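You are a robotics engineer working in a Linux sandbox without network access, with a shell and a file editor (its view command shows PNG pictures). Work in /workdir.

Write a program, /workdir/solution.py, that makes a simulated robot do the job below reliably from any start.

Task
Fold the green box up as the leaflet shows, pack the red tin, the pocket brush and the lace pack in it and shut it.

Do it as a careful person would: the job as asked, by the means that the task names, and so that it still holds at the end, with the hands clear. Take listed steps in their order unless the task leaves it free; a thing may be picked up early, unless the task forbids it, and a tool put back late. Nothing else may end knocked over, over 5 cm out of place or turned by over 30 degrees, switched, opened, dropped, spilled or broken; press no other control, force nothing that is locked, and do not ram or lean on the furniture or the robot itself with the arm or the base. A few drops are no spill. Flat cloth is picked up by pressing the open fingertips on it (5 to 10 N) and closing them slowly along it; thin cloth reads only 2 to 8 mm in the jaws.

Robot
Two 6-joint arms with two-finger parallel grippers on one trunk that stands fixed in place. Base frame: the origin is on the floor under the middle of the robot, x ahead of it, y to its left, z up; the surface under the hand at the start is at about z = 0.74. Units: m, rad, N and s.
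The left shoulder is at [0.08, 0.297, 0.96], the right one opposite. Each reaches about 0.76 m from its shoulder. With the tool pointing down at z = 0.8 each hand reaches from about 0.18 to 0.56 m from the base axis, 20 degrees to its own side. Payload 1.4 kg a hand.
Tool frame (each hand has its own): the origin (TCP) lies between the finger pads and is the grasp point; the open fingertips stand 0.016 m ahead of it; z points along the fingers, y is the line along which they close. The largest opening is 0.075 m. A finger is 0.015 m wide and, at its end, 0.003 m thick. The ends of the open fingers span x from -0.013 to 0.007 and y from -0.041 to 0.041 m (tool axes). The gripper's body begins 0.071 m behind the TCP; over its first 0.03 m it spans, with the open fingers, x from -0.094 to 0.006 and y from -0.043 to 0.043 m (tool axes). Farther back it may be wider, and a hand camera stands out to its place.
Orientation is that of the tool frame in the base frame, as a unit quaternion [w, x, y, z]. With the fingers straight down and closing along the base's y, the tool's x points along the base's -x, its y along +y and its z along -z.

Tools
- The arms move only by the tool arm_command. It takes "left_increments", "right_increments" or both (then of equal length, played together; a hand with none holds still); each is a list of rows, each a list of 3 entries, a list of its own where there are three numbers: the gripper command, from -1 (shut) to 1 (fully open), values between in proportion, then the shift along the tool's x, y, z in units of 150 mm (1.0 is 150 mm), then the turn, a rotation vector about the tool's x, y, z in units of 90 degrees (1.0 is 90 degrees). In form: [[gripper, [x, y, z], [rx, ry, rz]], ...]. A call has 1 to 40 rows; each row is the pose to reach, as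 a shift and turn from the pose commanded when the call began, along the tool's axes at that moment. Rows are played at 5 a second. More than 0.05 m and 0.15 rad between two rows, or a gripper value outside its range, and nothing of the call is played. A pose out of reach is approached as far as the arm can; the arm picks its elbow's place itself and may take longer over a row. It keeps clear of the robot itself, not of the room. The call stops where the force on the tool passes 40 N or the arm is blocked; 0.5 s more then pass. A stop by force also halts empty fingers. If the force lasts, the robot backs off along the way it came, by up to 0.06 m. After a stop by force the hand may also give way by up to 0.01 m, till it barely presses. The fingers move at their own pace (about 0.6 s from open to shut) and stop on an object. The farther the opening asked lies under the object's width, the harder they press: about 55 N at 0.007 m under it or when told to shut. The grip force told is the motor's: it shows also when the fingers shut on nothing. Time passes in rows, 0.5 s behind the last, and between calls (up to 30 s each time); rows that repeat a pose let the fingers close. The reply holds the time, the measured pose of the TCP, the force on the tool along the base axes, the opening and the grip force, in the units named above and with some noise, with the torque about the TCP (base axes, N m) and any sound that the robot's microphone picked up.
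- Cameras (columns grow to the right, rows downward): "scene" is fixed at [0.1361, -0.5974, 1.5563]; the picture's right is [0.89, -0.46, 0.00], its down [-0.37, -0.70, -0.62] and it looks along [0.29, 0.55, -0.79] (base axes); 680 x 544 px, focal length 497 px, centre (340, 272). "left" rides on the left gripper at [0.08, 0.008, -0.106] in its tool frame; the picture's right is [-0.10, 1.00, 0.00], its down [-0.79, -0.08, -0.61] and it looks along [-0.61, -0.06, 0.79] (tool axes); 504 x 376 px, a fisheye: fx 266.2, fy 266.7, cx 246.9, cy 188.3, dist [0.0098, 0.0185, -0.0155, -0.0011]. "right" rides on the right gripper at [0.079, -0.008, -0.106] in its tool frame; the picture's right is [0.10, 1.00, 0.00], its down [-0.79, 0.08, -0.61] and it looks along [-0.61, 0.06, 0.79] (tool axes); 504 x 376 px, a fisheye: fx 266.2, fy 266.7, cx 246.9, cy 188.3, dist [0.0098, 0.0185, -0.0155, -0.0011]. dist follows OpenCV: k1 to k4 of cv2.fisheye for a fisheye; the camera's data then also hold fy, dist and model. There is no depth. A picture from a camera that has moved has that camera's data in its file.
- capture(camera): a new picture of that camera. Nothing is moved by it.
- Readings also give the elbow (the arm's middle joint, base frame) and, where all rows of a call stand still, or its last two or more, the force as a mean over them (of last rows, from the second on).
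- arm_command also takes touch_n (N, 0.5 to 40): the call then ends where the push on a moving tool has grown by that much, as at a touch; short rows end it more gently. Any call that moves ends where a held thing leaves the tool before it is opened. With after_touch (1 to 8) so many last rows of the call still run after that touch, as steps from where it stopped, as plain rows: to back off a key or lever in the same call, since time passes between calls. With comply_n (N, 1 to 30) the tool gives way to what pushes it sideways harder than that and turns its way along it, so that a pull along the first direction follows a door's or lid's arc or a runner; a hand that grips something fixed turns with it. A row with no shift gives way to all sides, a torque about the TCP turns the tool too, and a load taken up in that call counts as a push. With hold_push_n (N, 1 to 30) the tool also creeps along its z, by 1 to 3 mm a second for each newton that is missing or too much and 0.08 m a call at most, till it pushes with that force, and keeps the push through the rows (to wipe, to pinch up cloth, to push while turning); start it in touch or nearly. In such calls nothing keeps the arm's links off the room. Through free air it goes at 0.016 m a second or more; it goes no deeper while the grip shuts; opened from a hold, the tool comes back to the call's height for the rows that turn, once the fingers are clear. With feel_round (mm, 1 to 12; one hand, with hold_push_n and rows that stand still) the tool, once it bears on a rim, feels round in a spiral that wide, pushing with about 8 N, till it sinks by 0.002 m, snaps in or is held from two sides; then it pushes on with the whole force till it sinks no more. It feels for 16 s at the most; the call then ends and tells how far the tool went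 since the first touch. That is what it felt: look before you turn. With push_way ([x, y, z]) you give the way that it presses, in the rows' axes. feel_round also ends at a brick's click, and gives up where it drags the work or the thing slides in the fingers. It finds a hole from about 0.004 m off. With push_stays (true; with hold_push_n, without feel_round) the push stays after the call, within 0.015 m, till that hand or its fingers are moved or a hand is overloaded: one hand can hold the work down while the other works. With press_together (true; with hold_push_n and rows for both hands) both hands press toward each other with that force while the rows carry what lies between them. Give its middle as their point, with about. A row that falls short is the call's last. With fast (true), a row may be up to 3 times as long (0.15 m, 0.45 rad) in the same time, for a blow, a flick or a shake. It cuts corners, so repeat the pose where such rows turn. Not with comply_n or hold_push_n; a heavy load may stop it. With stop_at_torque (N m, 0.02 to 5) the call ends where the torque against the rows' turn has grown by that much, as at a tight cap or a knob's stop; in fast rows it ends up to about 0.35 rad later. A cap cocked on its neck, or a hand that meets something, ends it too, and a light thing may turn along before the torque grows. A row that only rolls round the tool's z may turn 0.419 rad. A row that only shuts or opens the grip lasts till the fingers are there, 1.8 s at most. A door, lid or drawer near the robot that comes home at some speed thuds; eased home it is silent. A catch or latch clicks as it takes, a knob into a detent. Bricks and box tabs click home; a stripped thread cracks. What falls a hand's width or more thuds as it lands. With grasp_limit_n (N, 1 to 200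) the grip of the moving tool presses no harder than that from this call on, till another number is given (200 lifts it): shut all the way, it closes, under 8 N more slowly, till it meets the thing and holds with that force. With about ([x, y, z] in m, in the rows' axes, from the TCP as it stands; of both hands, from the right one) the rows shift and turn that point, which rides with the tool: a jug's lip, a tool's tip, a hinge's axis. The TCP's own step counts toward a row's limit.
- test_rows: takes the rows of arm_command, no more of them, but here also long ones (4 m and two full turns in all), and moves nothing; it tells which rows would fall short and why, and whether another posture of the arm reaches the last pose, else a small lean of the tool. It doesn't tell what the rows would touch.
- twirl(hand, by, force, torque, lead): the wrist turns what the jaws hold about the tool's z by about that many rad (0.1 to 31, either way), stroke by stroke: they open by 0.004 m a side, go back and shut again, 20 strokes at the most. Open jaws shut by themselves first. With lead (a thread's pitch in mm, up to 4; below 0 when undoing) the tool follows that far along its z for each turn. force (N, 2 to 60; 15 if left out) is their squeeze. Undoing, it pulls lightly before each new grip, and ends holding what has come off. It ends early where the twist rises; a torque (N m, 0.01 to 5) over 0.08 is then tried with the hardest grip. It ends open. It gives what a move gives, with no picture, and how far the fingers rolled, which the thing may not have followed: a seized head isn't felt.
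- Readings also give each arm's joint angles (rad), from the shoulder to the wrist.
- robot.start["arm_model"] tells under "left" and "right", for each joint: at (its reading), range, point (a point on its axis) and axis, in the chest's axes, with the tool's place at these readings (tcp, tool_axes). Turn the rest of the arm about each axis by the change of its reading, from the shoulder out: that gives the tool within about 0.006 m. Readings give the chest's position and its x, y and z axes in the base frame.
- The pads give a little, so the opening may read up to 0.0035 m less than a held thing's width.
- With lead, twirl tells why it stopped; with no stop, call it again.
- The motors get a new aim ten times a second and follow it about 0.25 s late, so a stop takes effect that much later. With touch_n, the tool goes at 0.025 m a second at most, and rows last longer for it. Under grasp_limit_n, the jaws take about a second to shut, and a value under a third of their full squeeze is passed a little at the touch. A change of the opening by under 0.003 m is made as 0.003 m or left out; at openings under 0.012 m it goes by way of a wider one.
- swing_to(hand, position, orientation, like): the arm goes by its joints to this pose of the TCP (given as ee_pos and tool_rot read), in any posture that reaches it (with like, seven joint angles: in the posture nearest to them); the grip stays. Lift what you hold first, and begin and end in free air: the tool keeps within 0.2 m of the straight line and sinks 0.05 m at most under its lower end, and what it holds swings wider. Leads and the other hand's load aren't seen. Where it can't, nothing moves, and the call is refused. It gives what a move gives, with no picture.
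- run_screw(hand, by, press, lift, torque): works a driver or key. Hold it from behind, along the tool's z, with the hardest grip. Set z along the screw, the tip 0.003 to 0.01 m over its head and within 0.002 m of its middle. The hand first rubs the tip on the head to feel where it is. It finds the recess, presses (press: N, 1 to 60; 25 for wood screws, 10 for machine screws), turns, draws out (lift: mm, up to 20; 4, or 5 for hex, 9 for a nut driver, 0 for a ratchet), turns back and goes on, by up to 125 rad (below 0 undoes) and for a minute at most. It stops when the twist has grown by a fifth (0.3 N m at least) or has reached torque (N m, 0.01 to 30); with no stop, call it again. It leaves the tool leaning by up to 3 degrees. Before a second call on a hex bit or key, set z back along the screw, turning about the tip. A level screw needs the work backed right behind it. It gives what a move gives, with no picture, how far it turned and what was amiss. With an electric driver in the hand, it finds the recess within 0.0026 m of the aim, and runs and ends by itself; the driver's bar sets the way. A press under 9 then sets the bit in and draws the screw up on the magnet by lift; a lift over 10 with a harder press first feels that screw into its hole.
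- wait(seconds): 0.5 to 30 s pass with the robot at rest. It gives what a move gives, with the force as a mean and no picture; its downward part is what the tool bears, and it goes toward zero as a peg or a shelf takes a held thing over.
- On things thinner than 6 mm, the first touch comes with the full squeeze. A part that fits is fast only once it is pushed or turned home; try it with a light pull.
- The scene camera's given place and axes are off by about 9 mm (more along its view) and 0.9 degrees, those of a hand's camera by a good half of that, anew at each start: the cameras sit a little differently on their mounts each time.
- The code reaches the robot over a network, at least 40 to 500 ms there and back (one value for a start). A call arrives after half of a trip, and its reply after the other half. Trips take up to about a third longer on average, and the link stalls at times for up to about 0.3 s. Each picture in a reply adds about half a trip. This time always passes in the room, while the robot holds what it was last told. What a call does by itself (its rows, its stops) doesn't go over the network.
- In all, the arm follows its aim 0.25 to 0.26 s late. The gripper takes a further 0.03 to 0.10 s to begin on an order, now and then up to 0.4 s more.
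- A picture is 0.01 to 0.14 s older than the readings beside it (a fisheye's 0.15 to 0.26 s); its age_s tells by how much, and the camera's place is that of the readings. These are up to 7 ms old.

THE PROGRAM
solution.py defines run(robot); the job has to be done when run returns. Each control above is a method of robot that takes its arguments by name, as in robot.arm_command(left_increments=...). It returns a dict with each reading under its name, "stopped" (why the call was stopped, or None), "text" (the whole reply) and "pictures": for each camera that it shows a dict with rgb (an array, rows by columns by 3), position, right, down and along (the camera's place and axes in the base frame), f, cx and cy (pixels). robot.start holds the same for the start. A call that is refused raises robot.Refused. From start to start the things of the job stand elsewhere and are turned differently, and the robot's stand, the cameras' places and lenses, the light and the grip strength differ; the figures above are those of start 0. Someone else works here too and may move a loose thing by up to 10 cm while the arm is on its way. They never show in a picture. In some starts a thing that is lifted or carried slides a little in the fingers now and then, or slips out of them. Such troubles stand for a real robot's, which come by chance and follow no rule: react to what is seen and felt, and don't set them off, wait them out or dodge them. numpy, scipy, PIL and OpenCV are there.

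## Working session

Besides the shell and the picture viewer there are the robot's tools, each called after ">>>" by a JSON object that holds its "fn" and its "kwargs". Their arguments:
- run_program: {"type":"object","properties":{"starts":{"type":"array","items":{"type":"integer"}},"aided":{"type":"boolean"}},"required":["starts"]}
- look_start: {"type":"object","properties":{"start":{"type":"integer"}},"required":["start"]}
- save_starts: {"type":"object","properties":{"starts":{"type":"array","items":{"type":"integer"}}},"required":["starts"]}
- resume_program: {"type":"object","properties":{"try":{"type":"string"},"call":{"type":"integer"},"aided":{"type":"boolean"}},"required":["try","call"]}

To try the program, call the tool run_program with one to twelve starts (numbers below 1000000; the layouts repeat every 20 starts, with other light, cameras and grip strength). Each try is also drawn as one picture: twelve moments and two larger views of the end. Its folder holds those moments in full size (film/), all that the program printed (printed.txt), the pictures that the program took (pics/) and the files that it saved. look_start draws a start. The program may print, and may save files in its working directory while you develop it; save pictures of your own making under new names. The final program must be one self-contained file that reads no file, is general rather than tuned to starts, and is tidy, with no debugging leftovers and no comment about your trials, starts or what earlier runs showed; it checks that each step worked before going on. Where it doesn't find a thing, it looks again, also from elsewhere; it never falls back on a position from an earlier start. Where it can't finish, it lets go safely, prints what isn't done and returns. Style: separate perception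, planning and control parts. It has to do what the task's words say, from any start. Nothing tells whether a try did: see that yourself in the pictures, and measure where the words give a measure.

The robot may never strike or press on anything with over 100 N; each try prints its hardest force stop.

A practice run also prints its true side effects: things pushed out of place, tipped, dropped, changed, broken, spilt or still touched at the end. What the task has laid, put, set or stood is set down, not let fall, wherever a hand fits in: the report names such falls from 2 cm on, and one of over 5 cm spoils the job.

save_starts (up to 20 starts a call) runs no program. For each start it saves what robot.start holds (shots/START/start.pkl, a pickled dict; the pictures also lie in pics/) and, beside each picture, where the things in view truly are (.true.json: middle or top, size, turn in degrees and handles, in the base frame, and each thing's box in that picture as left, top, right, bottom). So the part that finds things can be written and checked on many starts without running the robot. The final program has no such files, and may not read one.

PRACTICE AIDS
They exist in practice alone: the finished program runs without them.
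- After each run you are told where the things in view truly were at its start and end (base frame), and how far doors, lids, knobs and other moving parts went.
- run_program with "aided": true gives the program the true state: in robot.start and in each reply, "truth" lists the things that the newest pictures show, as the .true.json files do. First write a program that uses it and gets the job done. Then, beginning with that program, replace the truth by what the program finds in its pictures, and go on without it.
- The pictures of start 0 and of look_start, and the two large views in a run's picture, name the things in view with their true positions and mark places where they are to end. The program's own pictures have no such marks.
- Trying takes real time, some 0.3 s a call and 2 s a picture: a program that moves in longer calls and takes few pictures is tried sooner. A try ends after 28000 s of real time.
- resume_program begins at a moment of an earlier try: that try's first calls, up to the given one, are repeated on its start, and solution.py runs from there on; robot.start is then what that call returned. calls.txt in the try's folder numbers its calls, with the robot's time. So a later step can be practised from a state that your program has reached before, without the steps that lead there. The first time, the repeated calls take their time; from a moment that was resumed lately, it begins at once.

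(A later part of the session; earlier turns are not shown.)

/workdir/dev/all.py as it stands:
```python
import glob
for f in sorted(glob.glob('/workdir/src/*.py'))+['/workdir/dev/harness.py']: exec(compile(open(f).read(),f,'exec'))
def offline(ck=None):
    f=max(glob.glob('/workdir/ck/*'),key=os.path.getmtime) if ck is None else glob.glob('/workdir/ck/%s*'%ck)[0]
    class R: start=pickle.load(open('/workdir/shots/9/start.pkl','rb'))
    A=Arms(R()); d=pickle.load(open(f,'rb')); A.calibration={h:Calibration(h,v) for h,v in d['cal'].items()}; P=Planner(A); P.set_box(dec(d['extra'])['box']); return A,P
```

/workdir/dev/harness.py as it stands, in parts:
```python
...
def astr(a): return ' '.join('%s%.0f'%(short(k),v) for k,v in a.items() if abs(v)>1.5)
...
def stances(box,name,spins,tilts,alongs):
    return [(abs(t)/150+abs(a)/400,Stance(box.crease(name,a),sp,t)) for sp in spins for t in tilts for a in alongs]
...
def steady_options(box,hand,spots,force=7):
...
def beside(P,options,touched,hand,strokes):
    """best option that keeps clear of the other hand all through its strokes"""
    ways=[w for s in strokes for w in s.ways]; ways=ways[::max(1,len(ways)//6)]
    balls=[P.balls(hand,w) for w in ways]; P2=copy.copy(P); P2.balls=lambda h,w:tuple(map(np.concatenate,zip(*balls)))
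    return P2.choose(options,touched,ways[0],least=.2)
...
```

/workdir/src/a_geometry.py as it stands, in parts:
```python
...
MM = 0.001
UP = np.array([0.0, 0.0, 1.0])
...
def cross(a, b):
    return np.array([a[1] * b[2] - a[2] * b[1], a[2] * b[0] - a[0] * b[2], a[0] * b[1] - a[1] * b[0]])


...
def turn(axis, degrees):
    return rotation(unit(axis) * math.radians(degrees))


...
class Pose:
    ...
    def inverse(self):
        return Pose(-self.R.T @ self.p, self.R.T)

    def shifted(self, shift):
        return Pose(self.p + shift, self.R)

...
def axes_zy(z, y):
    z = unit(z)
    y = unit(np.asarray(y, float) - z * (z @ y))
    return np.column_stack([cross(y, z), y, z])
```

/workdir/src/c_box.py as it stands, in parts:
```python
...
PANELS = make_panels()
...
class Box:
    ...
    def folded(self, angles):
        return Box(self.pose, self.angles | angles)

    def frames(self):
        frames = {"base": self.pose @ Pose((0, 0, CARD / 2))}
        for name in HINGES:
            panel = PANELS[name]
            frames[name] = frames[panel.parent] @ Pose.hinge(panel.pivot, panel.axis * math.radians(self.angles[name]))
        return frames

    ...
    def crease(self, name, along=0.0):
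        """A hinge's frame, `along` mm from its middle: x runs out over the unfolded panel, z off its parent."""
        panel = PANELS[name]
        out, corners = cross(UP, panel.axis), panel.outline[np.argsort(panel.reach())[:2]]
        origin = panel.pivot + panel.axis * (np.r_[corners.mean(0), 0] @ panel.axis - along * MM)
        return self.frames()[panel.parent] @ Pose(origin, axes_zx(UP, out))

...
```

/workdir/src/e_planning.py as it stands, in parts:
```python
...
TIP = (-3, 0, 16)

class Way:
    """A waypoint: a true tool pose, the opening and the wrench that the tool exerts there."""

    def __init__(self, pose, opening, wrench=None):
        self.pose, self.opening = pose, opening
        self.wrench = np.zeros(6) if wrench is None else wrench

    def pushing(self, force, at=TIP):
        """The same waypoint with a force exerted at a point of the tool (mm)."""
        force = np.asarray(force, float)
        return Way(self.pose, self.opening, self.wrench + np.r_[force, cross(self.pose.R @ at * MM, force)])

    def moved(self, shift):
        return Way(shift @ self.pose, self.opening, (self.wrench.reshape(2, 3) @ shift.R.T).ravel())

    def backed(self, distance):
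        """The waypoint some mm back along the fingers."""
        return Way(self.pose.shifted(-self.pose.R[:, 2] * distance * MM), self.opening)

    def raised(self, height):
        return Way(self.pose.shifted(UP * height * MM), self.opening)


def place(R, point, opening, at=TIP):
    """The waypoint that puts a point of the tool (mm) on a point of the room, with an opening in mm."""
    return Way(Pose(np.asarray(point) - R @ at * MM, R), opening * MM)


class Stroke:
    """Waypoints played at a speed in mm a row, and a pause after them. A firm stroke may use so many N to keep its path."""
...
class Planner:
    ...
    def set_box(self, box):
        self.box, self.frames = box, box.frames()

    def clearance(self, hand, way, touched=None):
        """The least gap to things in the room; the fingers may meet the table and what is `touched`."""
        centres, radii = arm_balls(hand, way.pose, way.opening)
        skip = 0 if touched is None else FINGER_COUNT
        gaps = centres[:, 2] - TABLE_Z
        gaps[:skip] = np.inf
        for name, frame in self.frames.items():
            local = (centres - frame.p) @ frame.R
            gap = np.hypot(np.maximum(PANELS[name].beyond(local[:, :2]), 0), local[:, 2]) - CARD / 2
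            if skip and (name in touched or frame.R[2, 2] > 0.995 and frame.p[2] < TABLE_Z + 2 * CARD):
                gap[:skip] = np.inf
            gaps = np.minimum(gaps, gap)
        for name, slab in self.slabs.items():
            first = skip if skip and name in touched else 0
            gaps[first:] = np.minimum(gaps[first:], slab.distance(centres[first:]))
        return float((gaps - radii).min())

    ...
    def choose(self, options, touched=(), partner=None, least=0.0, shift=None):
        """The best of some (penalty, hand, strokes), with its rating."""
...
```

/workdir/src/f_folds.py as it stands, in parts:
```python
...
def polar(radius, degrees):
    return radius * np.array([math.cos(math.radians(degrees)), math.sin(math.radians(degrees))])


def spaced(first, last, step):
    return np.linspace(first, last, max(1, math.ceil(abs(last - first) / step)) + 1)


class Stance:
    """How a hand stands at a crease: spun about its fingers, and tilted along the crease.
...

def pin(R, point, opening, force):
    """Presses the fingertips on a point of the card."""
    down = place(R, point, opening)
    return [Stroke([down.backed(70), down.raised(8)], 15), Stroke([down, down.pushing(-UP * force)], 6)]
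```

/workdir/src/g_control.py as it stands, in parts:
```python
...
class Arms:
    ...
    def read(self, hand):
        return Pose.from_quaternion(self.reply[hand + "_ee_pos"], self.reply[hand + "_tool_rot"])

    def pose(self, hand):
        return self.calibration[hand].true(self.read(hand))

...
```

>>> {"fn": "resume_program", "kwargs": {"try": "029_start14", "call": 252, "aided": true}}

```text
start 14: the program ran to its end; ended at 971 s after 208 calls; force stops 0; side effects: none; picture: runs/040_start14/film.png
truly, at the start (base frame, m): green box middle [0.362, -0.159, 0.741], turned 175.0 degrees; red tin middle [0.261, 0.217, 0.757], turned -117.0 degrees; green box inside top [0.362, -0.161, 0.743], turned 175.0 degrees; pocket brush middle [0.337, 0.178, 0.758], turned -117.0 degrees; lace pack middle [0.408, 0.142, 0.756], turned -117.0 degrees; goods board middle [0.328, 0.183, 0.744], turned -117.0 degrees; green box right side middle [0.242, -0.148, 0.741], turned to -0.0 degrees (shut 90.0, open 0.0); green box right front ear middle [0.252, -0.041, 0.741], turned to -0.0 degrees (shut 90.0, open 0.0); green box front wall middle [0.373, -0.049, 0.741], turned to -0.0 degrees (shut 90.0, open 0.0); green box right back ear middle [0.232, -0.255, 0.741], turned to 0.0 degrees (shut 90.0, open 0.0); green box back wall middle [0.352, -0.269, 0.741], turned to -0.0 degrees (shut 90.0, open 0.0); green box wall top middle [0.376, -0.017, 0.741], turned to -0.0 degrees (shut 90.0, open 0.0); green box inner wall middle [0.379, 0.015, 0.741], turned to -0.0 degrees (shut 90.0, open 0.0); green box left side middle [0.482, -0.171, 0.741], turned to 0.0 degrees (shut 90.0, open 0.0); green box left front ear middle [0.492, -0.063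, 0.741], turned to -0.0 degrees (shut 90.0, open 0.0); green box left back ear middle [0.472, -0.278, 0.741], turned to 0.0 degrees (shut 90.0, open 0.0)
truly, at the end (base frame, m): green box middle [0.384, -0.152, 0.742], turned 170.0 degrees; red tin middle [0.261, 0.217, 0.757], turned -117.0 degrees; green box inside top [0.383, -0.153, 0.743], turned 170.0 degrees; pocket brush middle [0.337, 0.178, 0.758], turned -117.0 degrees; lace pack middle [0.408, 0.142, 0.756], turned -117.0 degrees; green box lid flap middle [0.334, -0.449, 0.764], turned to 69.6 degrees (shut 90.0, open 0.0); green box right lid wing middle [0.262, -0.354, 0.764], turned to 92.4 degrees (shut 90.0, open 0.0); green box lid middle [0.348, -0.365, 0.741], turned to 0.0 degrees (shut 90.0, open 0.0); green box left lid wing middle [0.432, -0.382, 0.764], turned to 93.0 degrees (shut 90.0, open 0.0); goods board middle [0.328, 0.183, 0.744], turned -117.0 degrees; green box right back ear middle [0.309, -0.221, 0.771], turned to 84.3 degrees (shut 90.0, open 0.0); green box back wall middle [0.365, -0.261, 0.742], turned to -0.0 degrees (shut 90.0, open 0.0); green box left back ear middle [0.432, -0.242, 0.771], turned to 84.6 degrees (shut 90.0, open 0.0); green box right side middle [0.293, -0.136, 0.771], turned to 89.8 degrees (shut 90.0, open 0.0); green box left side middle [0.474, -0.167, 0.771], turned to 89.8 degrees (shut 90.0, open 0.0); green box wall top middle [0.397, -0.074, 0.799], turned to 94.4 degrees (shut 90.0, open 0.0)
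truly, parts that move: green box right side turns from 90 (shut) to 0 (open) degrees: -0 at the start, -0 to 90.1 on the way, 89.8 at the end; green box right front ear turns from 90 (shut) to 0 (open) degrees: -0 at the start, -0 to 94.9 on the way, 89.6 at the end; green box front wall turns from 90 (shut) to 0 (open) degrees: -0 at the start, -0 to 90.6 on the way, 89.5 at the end; green box right back ear turns from 90 (shut) to 0 (open) degrees: 0 at the start, 0 to 84.9 on the way, 84.3 at the end; green box back wall turns from 90 (shut) to 0 (open) degrees: -0 at the start, -0.5 to 0.3 on the way, -0 at the end; green box wall top turns from 90 (shut) to 0 (open) degrees: -0 at the start, -0.5 to 96.8 on the way, 94.4 at the end; green box inner wall turns from 90 (shut) to 0 (open) degrees: -0 at the start, -0 to 111.4 on the way, 84.8 at the end; green box left side turns from 90 (shut) to 0 (open) degrees: 0 at the start, 0 to 90 on the way, 89.8 at the end
eard: click, click
levered 2 tip=[ -0.2 -75.8  14.6] lag=[ 8.9  5.5 -5.9] F=[ 0.5 -1.5 16.7] gap=12.7 eff=[0. 0. 0.] fr90 ri80 in100 s+90 fe+90 be+85 s-90 fe-90 be-85
rolled t=626 [fr90 ri77 in102 s+90 fe+90 be+85 s-90 fe-90 be-85] moved [-3.8  5.7] -1.2 fit 279/445
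seated t=644 [fr90 ri95 in85 s+90 fe+90 be+85 s-90 fe-90 be-85] moved [2.6 1.8] 0.6 fit 265/448
CHECKPOINT call 310 040_start14
drag right rating 1.00; drag t=664 [fr90 ri95 in85 s+90 fe+90 be+85 s-90 fe-90 be-85] moved [-26.  -79.4] 24.8 fit 325/416
   drag error [-1.3  1.  -0.  -0.  -0.  -0.3]
pry right rating 1.00; pry t=687 [fr90 ri94 in85 fl23 s+90 fe+90 be+85 s-90 fe-90 be-85] moved [0.8 1.7] -0.0 fit 192/253
  ! 331 arm_command stopped in row 17 (right hand): the held thing left the tool; the commanded pose is now the measured one
swing right rating 1.00; swing t=712 [fr90 ri94 in85 fl72 s+90 fe+90 be+84 s-90 fe-90 be-84] moved [-1.4 -2.7] -0.0 fit 251/371
pry right rating 0.77; pry t=740 [fr90 ri94 in85 fl72 s+90 fe+90 be+84 s-90 fe-90 be-84] moved [1.2 0.4] -0.7 fit 235/277
pry right rating 0.59; pry t=763 [fr90 ri94 in85 fl72 s+90 fe+90 be+84 s-90 fe-90 be-85] moved [ 0.6 -1.1] -0.2 fit 228/265
pry right rating 0.59; pry t=786 [fr90 ri94 in85 fl72 s+90 fe+90 be+84 s-90 fe-90 be-85] moved [ 1.6 -1.4] -0.6 fit 229/266
pry right rating 0.56; pry t=808 [fr90 ri94 in85 fl72 s+90 fe+90 be+84 w+23 s-90 fe-90 be-85] moved [ 0.1 -0.4] -0.1 fit 210/266
  ! 386 arm_command stopped in row 15 (right hand): the held thing left the tool; the commanded pose is now the measured one
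  ! 387 arm_command stopped in row 1 (right hand): the held thing left the tool; the commanded pose is now the measured one
swing right rating 1.00; swing t=836 [fr90 ri94 in85 fl72 s+90 fe+90 be+84 w+76 s-90 fe-90 be-85] moved [-1.5 -0. ] 0.2 fit 291/422
press right rating 1.00; press t=871 [fr90 ri94 in85 fl72 s+90 fe+90 be+84 w+93 s-90 fe-90 be-85] moved [ 2.5 -0.2] -0.7 fit 452/525
pry right rating 1.00; pry t=897 [fr90 ri94 in85 fl70 s+90 fe+90 be+84 w+93 s-90 fe-90 be-85 w-23] moved [3.4 0.2] -2.0 fit 195/236
swing right rating 1.00; swing t=930 [fr90 ri94 in85 fl70 s+90 fe+90 be+84 w+92 s-90 fe-90 be-85 w-82] moved [ 1.1 -1.7] 0.3 fit 277/455
press right rating 1.00; press t=966 [fr90 ri94 in85 fl70 s+90 fe+90 be+84 w+92 s-90 fe-90 be-85 w-93] moved [-2.6  0.7] 0.7 fit 169/343
end t=969 [fr90 ri94 in85 fl70 s+90 fe+90 be+84 w+92 s-90 fe-90 be-85 w-93] moved [-0.5 -1.2] 0.0 fit 451/611
CHECKPOINT call 460 040_start14
```

```bash
cd /workdir
python3 - <<'E'
s=open('src/e_planning.py').read()
a=s.index("class Way:"); b=s.index("def place(")
s=s[:a]+'''class Way:
    """A waypoint: a true tool pose, the opening, the wrench that the tool exerts and the folds that it has made there."""

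    def __init__(self, pose, opening, wrench=None, folds=None):
        self.pose, self.opening, self.folds = pose, opening, folds
        self.wrench = np.zeros(6) if wrench is None else wrench

    def pushing(self, force, at=TIP):
        """The same waypoint with a force exerted at a point of the tool (mm)."""
        force = np.asarray(force, float)
        return Way(self.pose, self.opening, self.wrench + np.r_[force, cross(self.pose.R @ at * MM, force)], self.folds)

    def folding(self, folds):
        return Way(self.pose, self.opening, self.wrench, folds)

    def moved(self, shift):
        return Way(shift @ self.pose, self.opening, (self.wrench.reshape(2, 3) @ shift.R.T).ravel(), self.folds)

    def backed(self, distance):
        """The waypoint some mm back along the fingers."""
        return Way(self.pose.shifted(-self.pose.R[:, 2] * distance * MM), self.opening, None, self.folds)

    def raised(self, height):
        return Way(self.pose.shifted(UP * height * MM), self.opening, None, self.folds)


'''+s[b:]
s=s.replace("        for name, frame in self.frames.items():\n            local","        for name, frame in (self.box.folded(way.folds).frames() if way.folds else self.frames).items():\n            local")
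open('src/e_planning.py','w').write(s)
s=open('src/f_folds.py').read()
b=s.index("def pin(R")
s=s[:b]+'''def lid_point(back, lid, along, off):
    """A point so many mm along the lid and off its outside, in the frame of the back wall's crease."""
    return polar(PANELS["back"].length, back) + polar(along, back + lid) + polar(off, back + lid - 90)


def flap_point(back, lid, flap, along, off):
    slope = back + lid + flap
    return lid_point(back, lid, PANELS["lid"].length, 0) + polar(along, slope) + polar(off, slope - 90)


def raise_back(stance, back, lid, flap):
    """Stands the back wall up with the lid on it: the shut fingers push on the root of the flap."""
    def way(at, off=0.0, push=0.0):
        lean = np.interp(at, (0, 90), (-52, -30))
        tip = flap_point(at, lid, flap, 10, 4.5 + off) + polar(3, lean - 90)
        force = polar(push, at + 180) + polar(push * 0.4, at + 90)
        return stance.way(tip, lean, 0, force=force).folding({"back": at})

    rest, top = 50, 96 - lid
    return [Stroke([way(back, 15).raised(12).backed(35), way(back, 15).raised(12), way(back, 8)], 10),
            Stroke([way(back), way(back, 0, 3)], 4),
            Stroke([way(at, 0, 3) for at in spaced(back, top, 6)], 9, hold=7.0),
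            Stroke([way(at, 0, 1.5) for at in spaced(top, rest, 8)] + [way(rest, 15), way(rest, 15).backed(40)], 12)]


def shut(stance, back, lid, flap):
    """Pushes the lid over with the rear fingertip; the front one folds the flap in behind the rim."""
    def way(wall, cover, lean, gap, off=0.0, force=0.0, tuck=flap):
        slope = max(wall + cover, 106 + lean)
        blunt = 3 * max(1 - gap / 6, 0) * max(math.sin(math.radians(lean - slope + 270)), 0)
        tip = (lid_point(wall, cover, PANELS["lid"].length, 0) - polar(48, slope) + polar(3 + blunt + off, slope - 90)
               + polar(2.1, lean - 135))
        folds = {"back": wall, "lid": cover, "flap": tuck}
        return stance.way(tip, lean, gap, 1, force=polar(force, slope + 105)).folding(folds)

    def tucking(cover, tuck, force):
        reach = lid_point(90, cover, 105, 3) - flap_point(90, cover, tuck, 30, 3)
        lean, gap = math.degrees(math.atan2(reach[1], reach[0])), np.linalg.norm(reach) - 3
        at = (stance.corner, -stance.outer * gap / 2, 16)
        push = polar(force, 180 + cover + tuck)
        return way(90, cover, lean, gap, 0, 1, tuck).pushing(stance.crease.R @ [push[0], 0, push[1]], at)

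    before = way(back, lid, -50, 0, 15)
    rising = [way(wall, lid, -50, 0, 0, 1.5) for wall in spaced(back, 90, 8)]
    over = [way(90, cover, -48, 0, 0, 2) for cover in spaced(lid, 55, 8)[1:]]
    down = way(90, 90, -10, 66)
    return [Stroke([before.backed(50), before], 10), Stroke(rising + over, 8, firm=5),
            Stroke([way(90, 55, -42, 72, 0, 2), way(90, 58, -22, 72, 0, 2), tucking(60, flap, 0)], 6, firm=5),
            Stroke([tucking(61, tuck, 4) for tuck in spaced(flap, 115, 15)[1:]], 5, firm=7),
            Stroke([tucking(cover, 115, 4) for cover in spaced(61, 77, 4)[1:]], 5, firm=7),
            Stroke([way(90, 78, 14, 56, 0, 3), way(90, 79, 0, 66, 0, 3), way(90, 82, -10, 66, 0, 4)], 5),
            Stroke([down.pushing(-UP * force, (stance.corner, stance.outer * 33, 16)) for force in (6, 16)], 5, hold=2.0),
            Stroke([down, down.raised(50)], 10)]


'''+s[b:]
s=s.replace('''def pin(R, point, opening, force):
    """Presses the fingertips on a point of the card."""
    down = place(R, point, opening)
    return [Stroke([down.backed(70), down.raised(8)], 15), Stroke([down, down.pushing(-UP * force)], 6)]''','''def pin(R, point, opening, force, drag=(0, 0, 0)):
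    """Presses the fingertips on a point of the card."""
    down = place(R, point, opening)
    return [Stroke([down.backed(70), down.raised(8)], 15),
            Stroke([down, down.pushing(-UP * force), down.pushing(drag - UP * force)], 6)]''')
open('src/f_folds.py','w').write(s)
E
cat >> dev/harness.py <<'E'
LID=['back','lid','flap',('wing',1),('wing',-1)]
def back_options(box):
    a=box.angles; return [(p,'right',raise_back(st,a['back'],a['lid'],a['flap'])) for p,st in stances(box,'back',(0,180),(0,15,-15,30,-30),(0,25,-25))]
def shut_options(box):
    a=box.angles; return [(p,'right',shut(st,a['back'],a['lid'],a['flap'])) for p,st in stances(box,'back',(0,180),(0,12,-12),(25,45,-25,-45))]
def rim_options(box,xs=(78,60)):
    return [(abs(l-40)/100+abs(t)/200+(78-x)/200,'left',pin(box.pose.R@turn((1,0,0),l)@turn((0,1,0),t)@axes_zy(-UP,(1,0,0))@turn(UP,sp),box.at(x,-80,61),0,9,box.way(0,1,0)*3)) for l in(30,40,50) for sp in(0,90,180,270) for t in(0,20,35) for x in xs]
E
cat > dev/t3.py <<'E'
exec(open('/workdir/dev/all.py').read())
A,P=offline(); print(astr(P.box.angles)); I=P.box.pose.inverse()
def pr(S):
    for s in S: print('  ',[ (*np.round(I(w.pose(np.array(TIP)*MM))[1:]*1000).astype(int).tolist(),round(w.opening*1000),round(math.degrees(math.asin((I.R@w.pose.R)[1,2])))) for w in s.ways])
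r,h,S=P.choose(back_options(P.box),LID); print(r,h,I(S[0].ways[0].pose.p)); pr(S)
r2,h2,S2=beside(P,steady_options(P.box,'left',[(0,20),(30,20),(0,0),(30,-10)],11),['base'],h,S); print('pin',r2)
P.set_box(P.box.folded({'back':51,'lid':3}))
r,h,S=P.choose(shut_options(P.box),LID+['rim','inner','front']); print(r,h,I(S[0].ways[0].pose.p)); pr(S)
r2,h2,S2=beside(P,rim_options(P.box),['rim','inner','front',('front ear',1),('side',1)],h,S); print('pin',r2, S2 and (I.R@S2[1].ways[0].pose.R).round(2).T.tolist())
E
python3 dev/t3.py
```

```text
fr90 ri94 in85 fl70 s+90 fe+90 be+84 w+92 s-90 fe-90 be-85 w-93
1.0 right [0.  0.3 0. ]
   [(340, 36, 0, -43), (316, 17, 0, -43), (309, 8, 0, -43)]
   [(302, 11, 0, -43), (302, 11, 0, -43)]
   [(302, 11, 0, -43), (300, 33, 0, -42), (296, 56, 0, -41), (289, 78, 0, -40), (280, 99, 0, -39), (269, 119, 0, -38), (255, 138, 0, -36), (240, 155, 0, -35), (223, 171, 0, -34), (205, 185, 0, -33), (185, 197, 0, -32), (165, 206, 0, -30), (143, 214, 0, -29), (120, 219, 0, -28), (98, 222, 0, -27), (75, 222, 0, -26), (52, 220, 0, -26)]
   [(52, 220, 0, -26), (81, 222, 0, -26), (110, 220, 0, -28), (139, 215, 0, -29), (167, 205, 0, -31), (193, 192, 0, -32), (218, 176, 0, -34), (231, 183, 0, -34), (253, 210, 0, -34)]
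pin 1.0
0.94426874299419 right [0.1 0.2 0.2]
   [(234, 153, 0, -49), (196, 122, 0, -49)]
   [(184, 130, 0, -49), (164, 143, 0, -49), (145, 153, 0, -49), (124, 160, 0, -49), (103, 165, 0, -49), (81, 166, 0, -49), (67, 165, 0, -47), (54, 163, 0, -47), (41, 159, 0, -47), (29, 153, 0, -47), (18, 145, 0, -47), (7, 136, 0, -47), (-2, 126, 0, -47)]
   [(-30, 148, 72, -41), (-41, 132, 72, -21), (-42, 118, 65, -4)]
   [(-41, 113, 61, 1), (-39, 111, 57, 4), (-36, 110, 52, 8), (-33, 109, 47, 10)]
   [(-37, 101, 47, 14), (-39, 93, 47, 18), (-41, 84, 47, 22), (-43, 76, 47, 26)]
   [(-50, 78, 56, 14), (-56, 83, 66, 0), (-56, 84, 66, -10)]
   [(-58, 69, 66, -10), (-58, 69, 66, -10)]
   [(-58, 69, 66, -10), (-58, 119, 66, -10)]
pin -inf None
```

```bash
cd /workdir; cat > dev/t3.py <<'E'
exec(open('/workdir/dev/all.py').read())
A,P=offline(); I=P.box.pose.inverse()
P.set_box(P.box.folded({'back':51,'lid':3})); box=P.box; a=box.angles
for al in(25,45,60):
  for t in(0,12,-12,-25):
    r,h,S=P.choose([(0,'right',shut(Stance(box.crease('back',al),sp,t),51,3,70)) for sp in(0,180)],LID+['rim','inner','front'])
    if not h: print(al,t,'none'); continue
    r2,h2,S2=beside(P,rim_options(P.box),['rim','inner','front',('front ear',1),('side',1)],h,S); print(al,t,round(r,2),(I.R@S[-1].ways[0].pose.R)[:,2].round(2).tolist(),'pin',round(r2,2), S2 and (I.R@S2[1].ways[0].pose.R).round(2).T.tolist())
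print(P.choose(rim_options(P.box),['rim','inner','front',('front ear',1),('side',1)])[0])
E
python3 dev/t3.py
```

```text
25 0 none
25 12 0.57 [-0.21, -0.17, -0.96] pin 0.29 [[0.94, 0.26, -0.22], [0.0, -0.64, -0.77], [-0.34, 0.72, -0.6]]
25 -12 none
25 -25 none
45 0 none
45 12 0.38 [-0.21, -0.17, -0.96] pin 0.25 [[1.0, 0.0, 0.0], [0.0, -0.64, -0.77], [-0.0, 0.77, -0.64]]
45 -12 none
45 -25 none
60 0 none
60 12 0.19 [-0.21, -0.17, -0.96] pin 0.56 [[0.0, -0.64, -0.77], [-0.94, -0.26, 0.22], [-0.34, 0.72, -0.6]]
60 -12 none
60 -25 none
1.0
```

```bash
cd /workdir && wc -l src/* dev/*.py
```

```text
   114 src/a_geometry.py
   123 src/b_arm.py
   129 src/c_box.py
   257 src/d_vision.py
   179 src/e_planning.py
   216 src/f_folds.py
   139 src/g_control.py
    15 dev/a3.py
    30 dev/a4.py
    48 dev/a5.py
    40 dev/a6.py
    13 dev/a7.py
     6 dev/all.py
    26 dev/cam.py
    22 dev/e1.py
    29 dev/e2.py
    20 dev/e3.py
   211 dev/harness.py
    22 dev/lay.py
    72 dev/lib.py
    85 dev/model.py
     8 dev/mont.py
    15 dev/t1.py
    10 dev/t2.py
     9 dev/t3.py
     7 dev/x1.py
  1845 total
```

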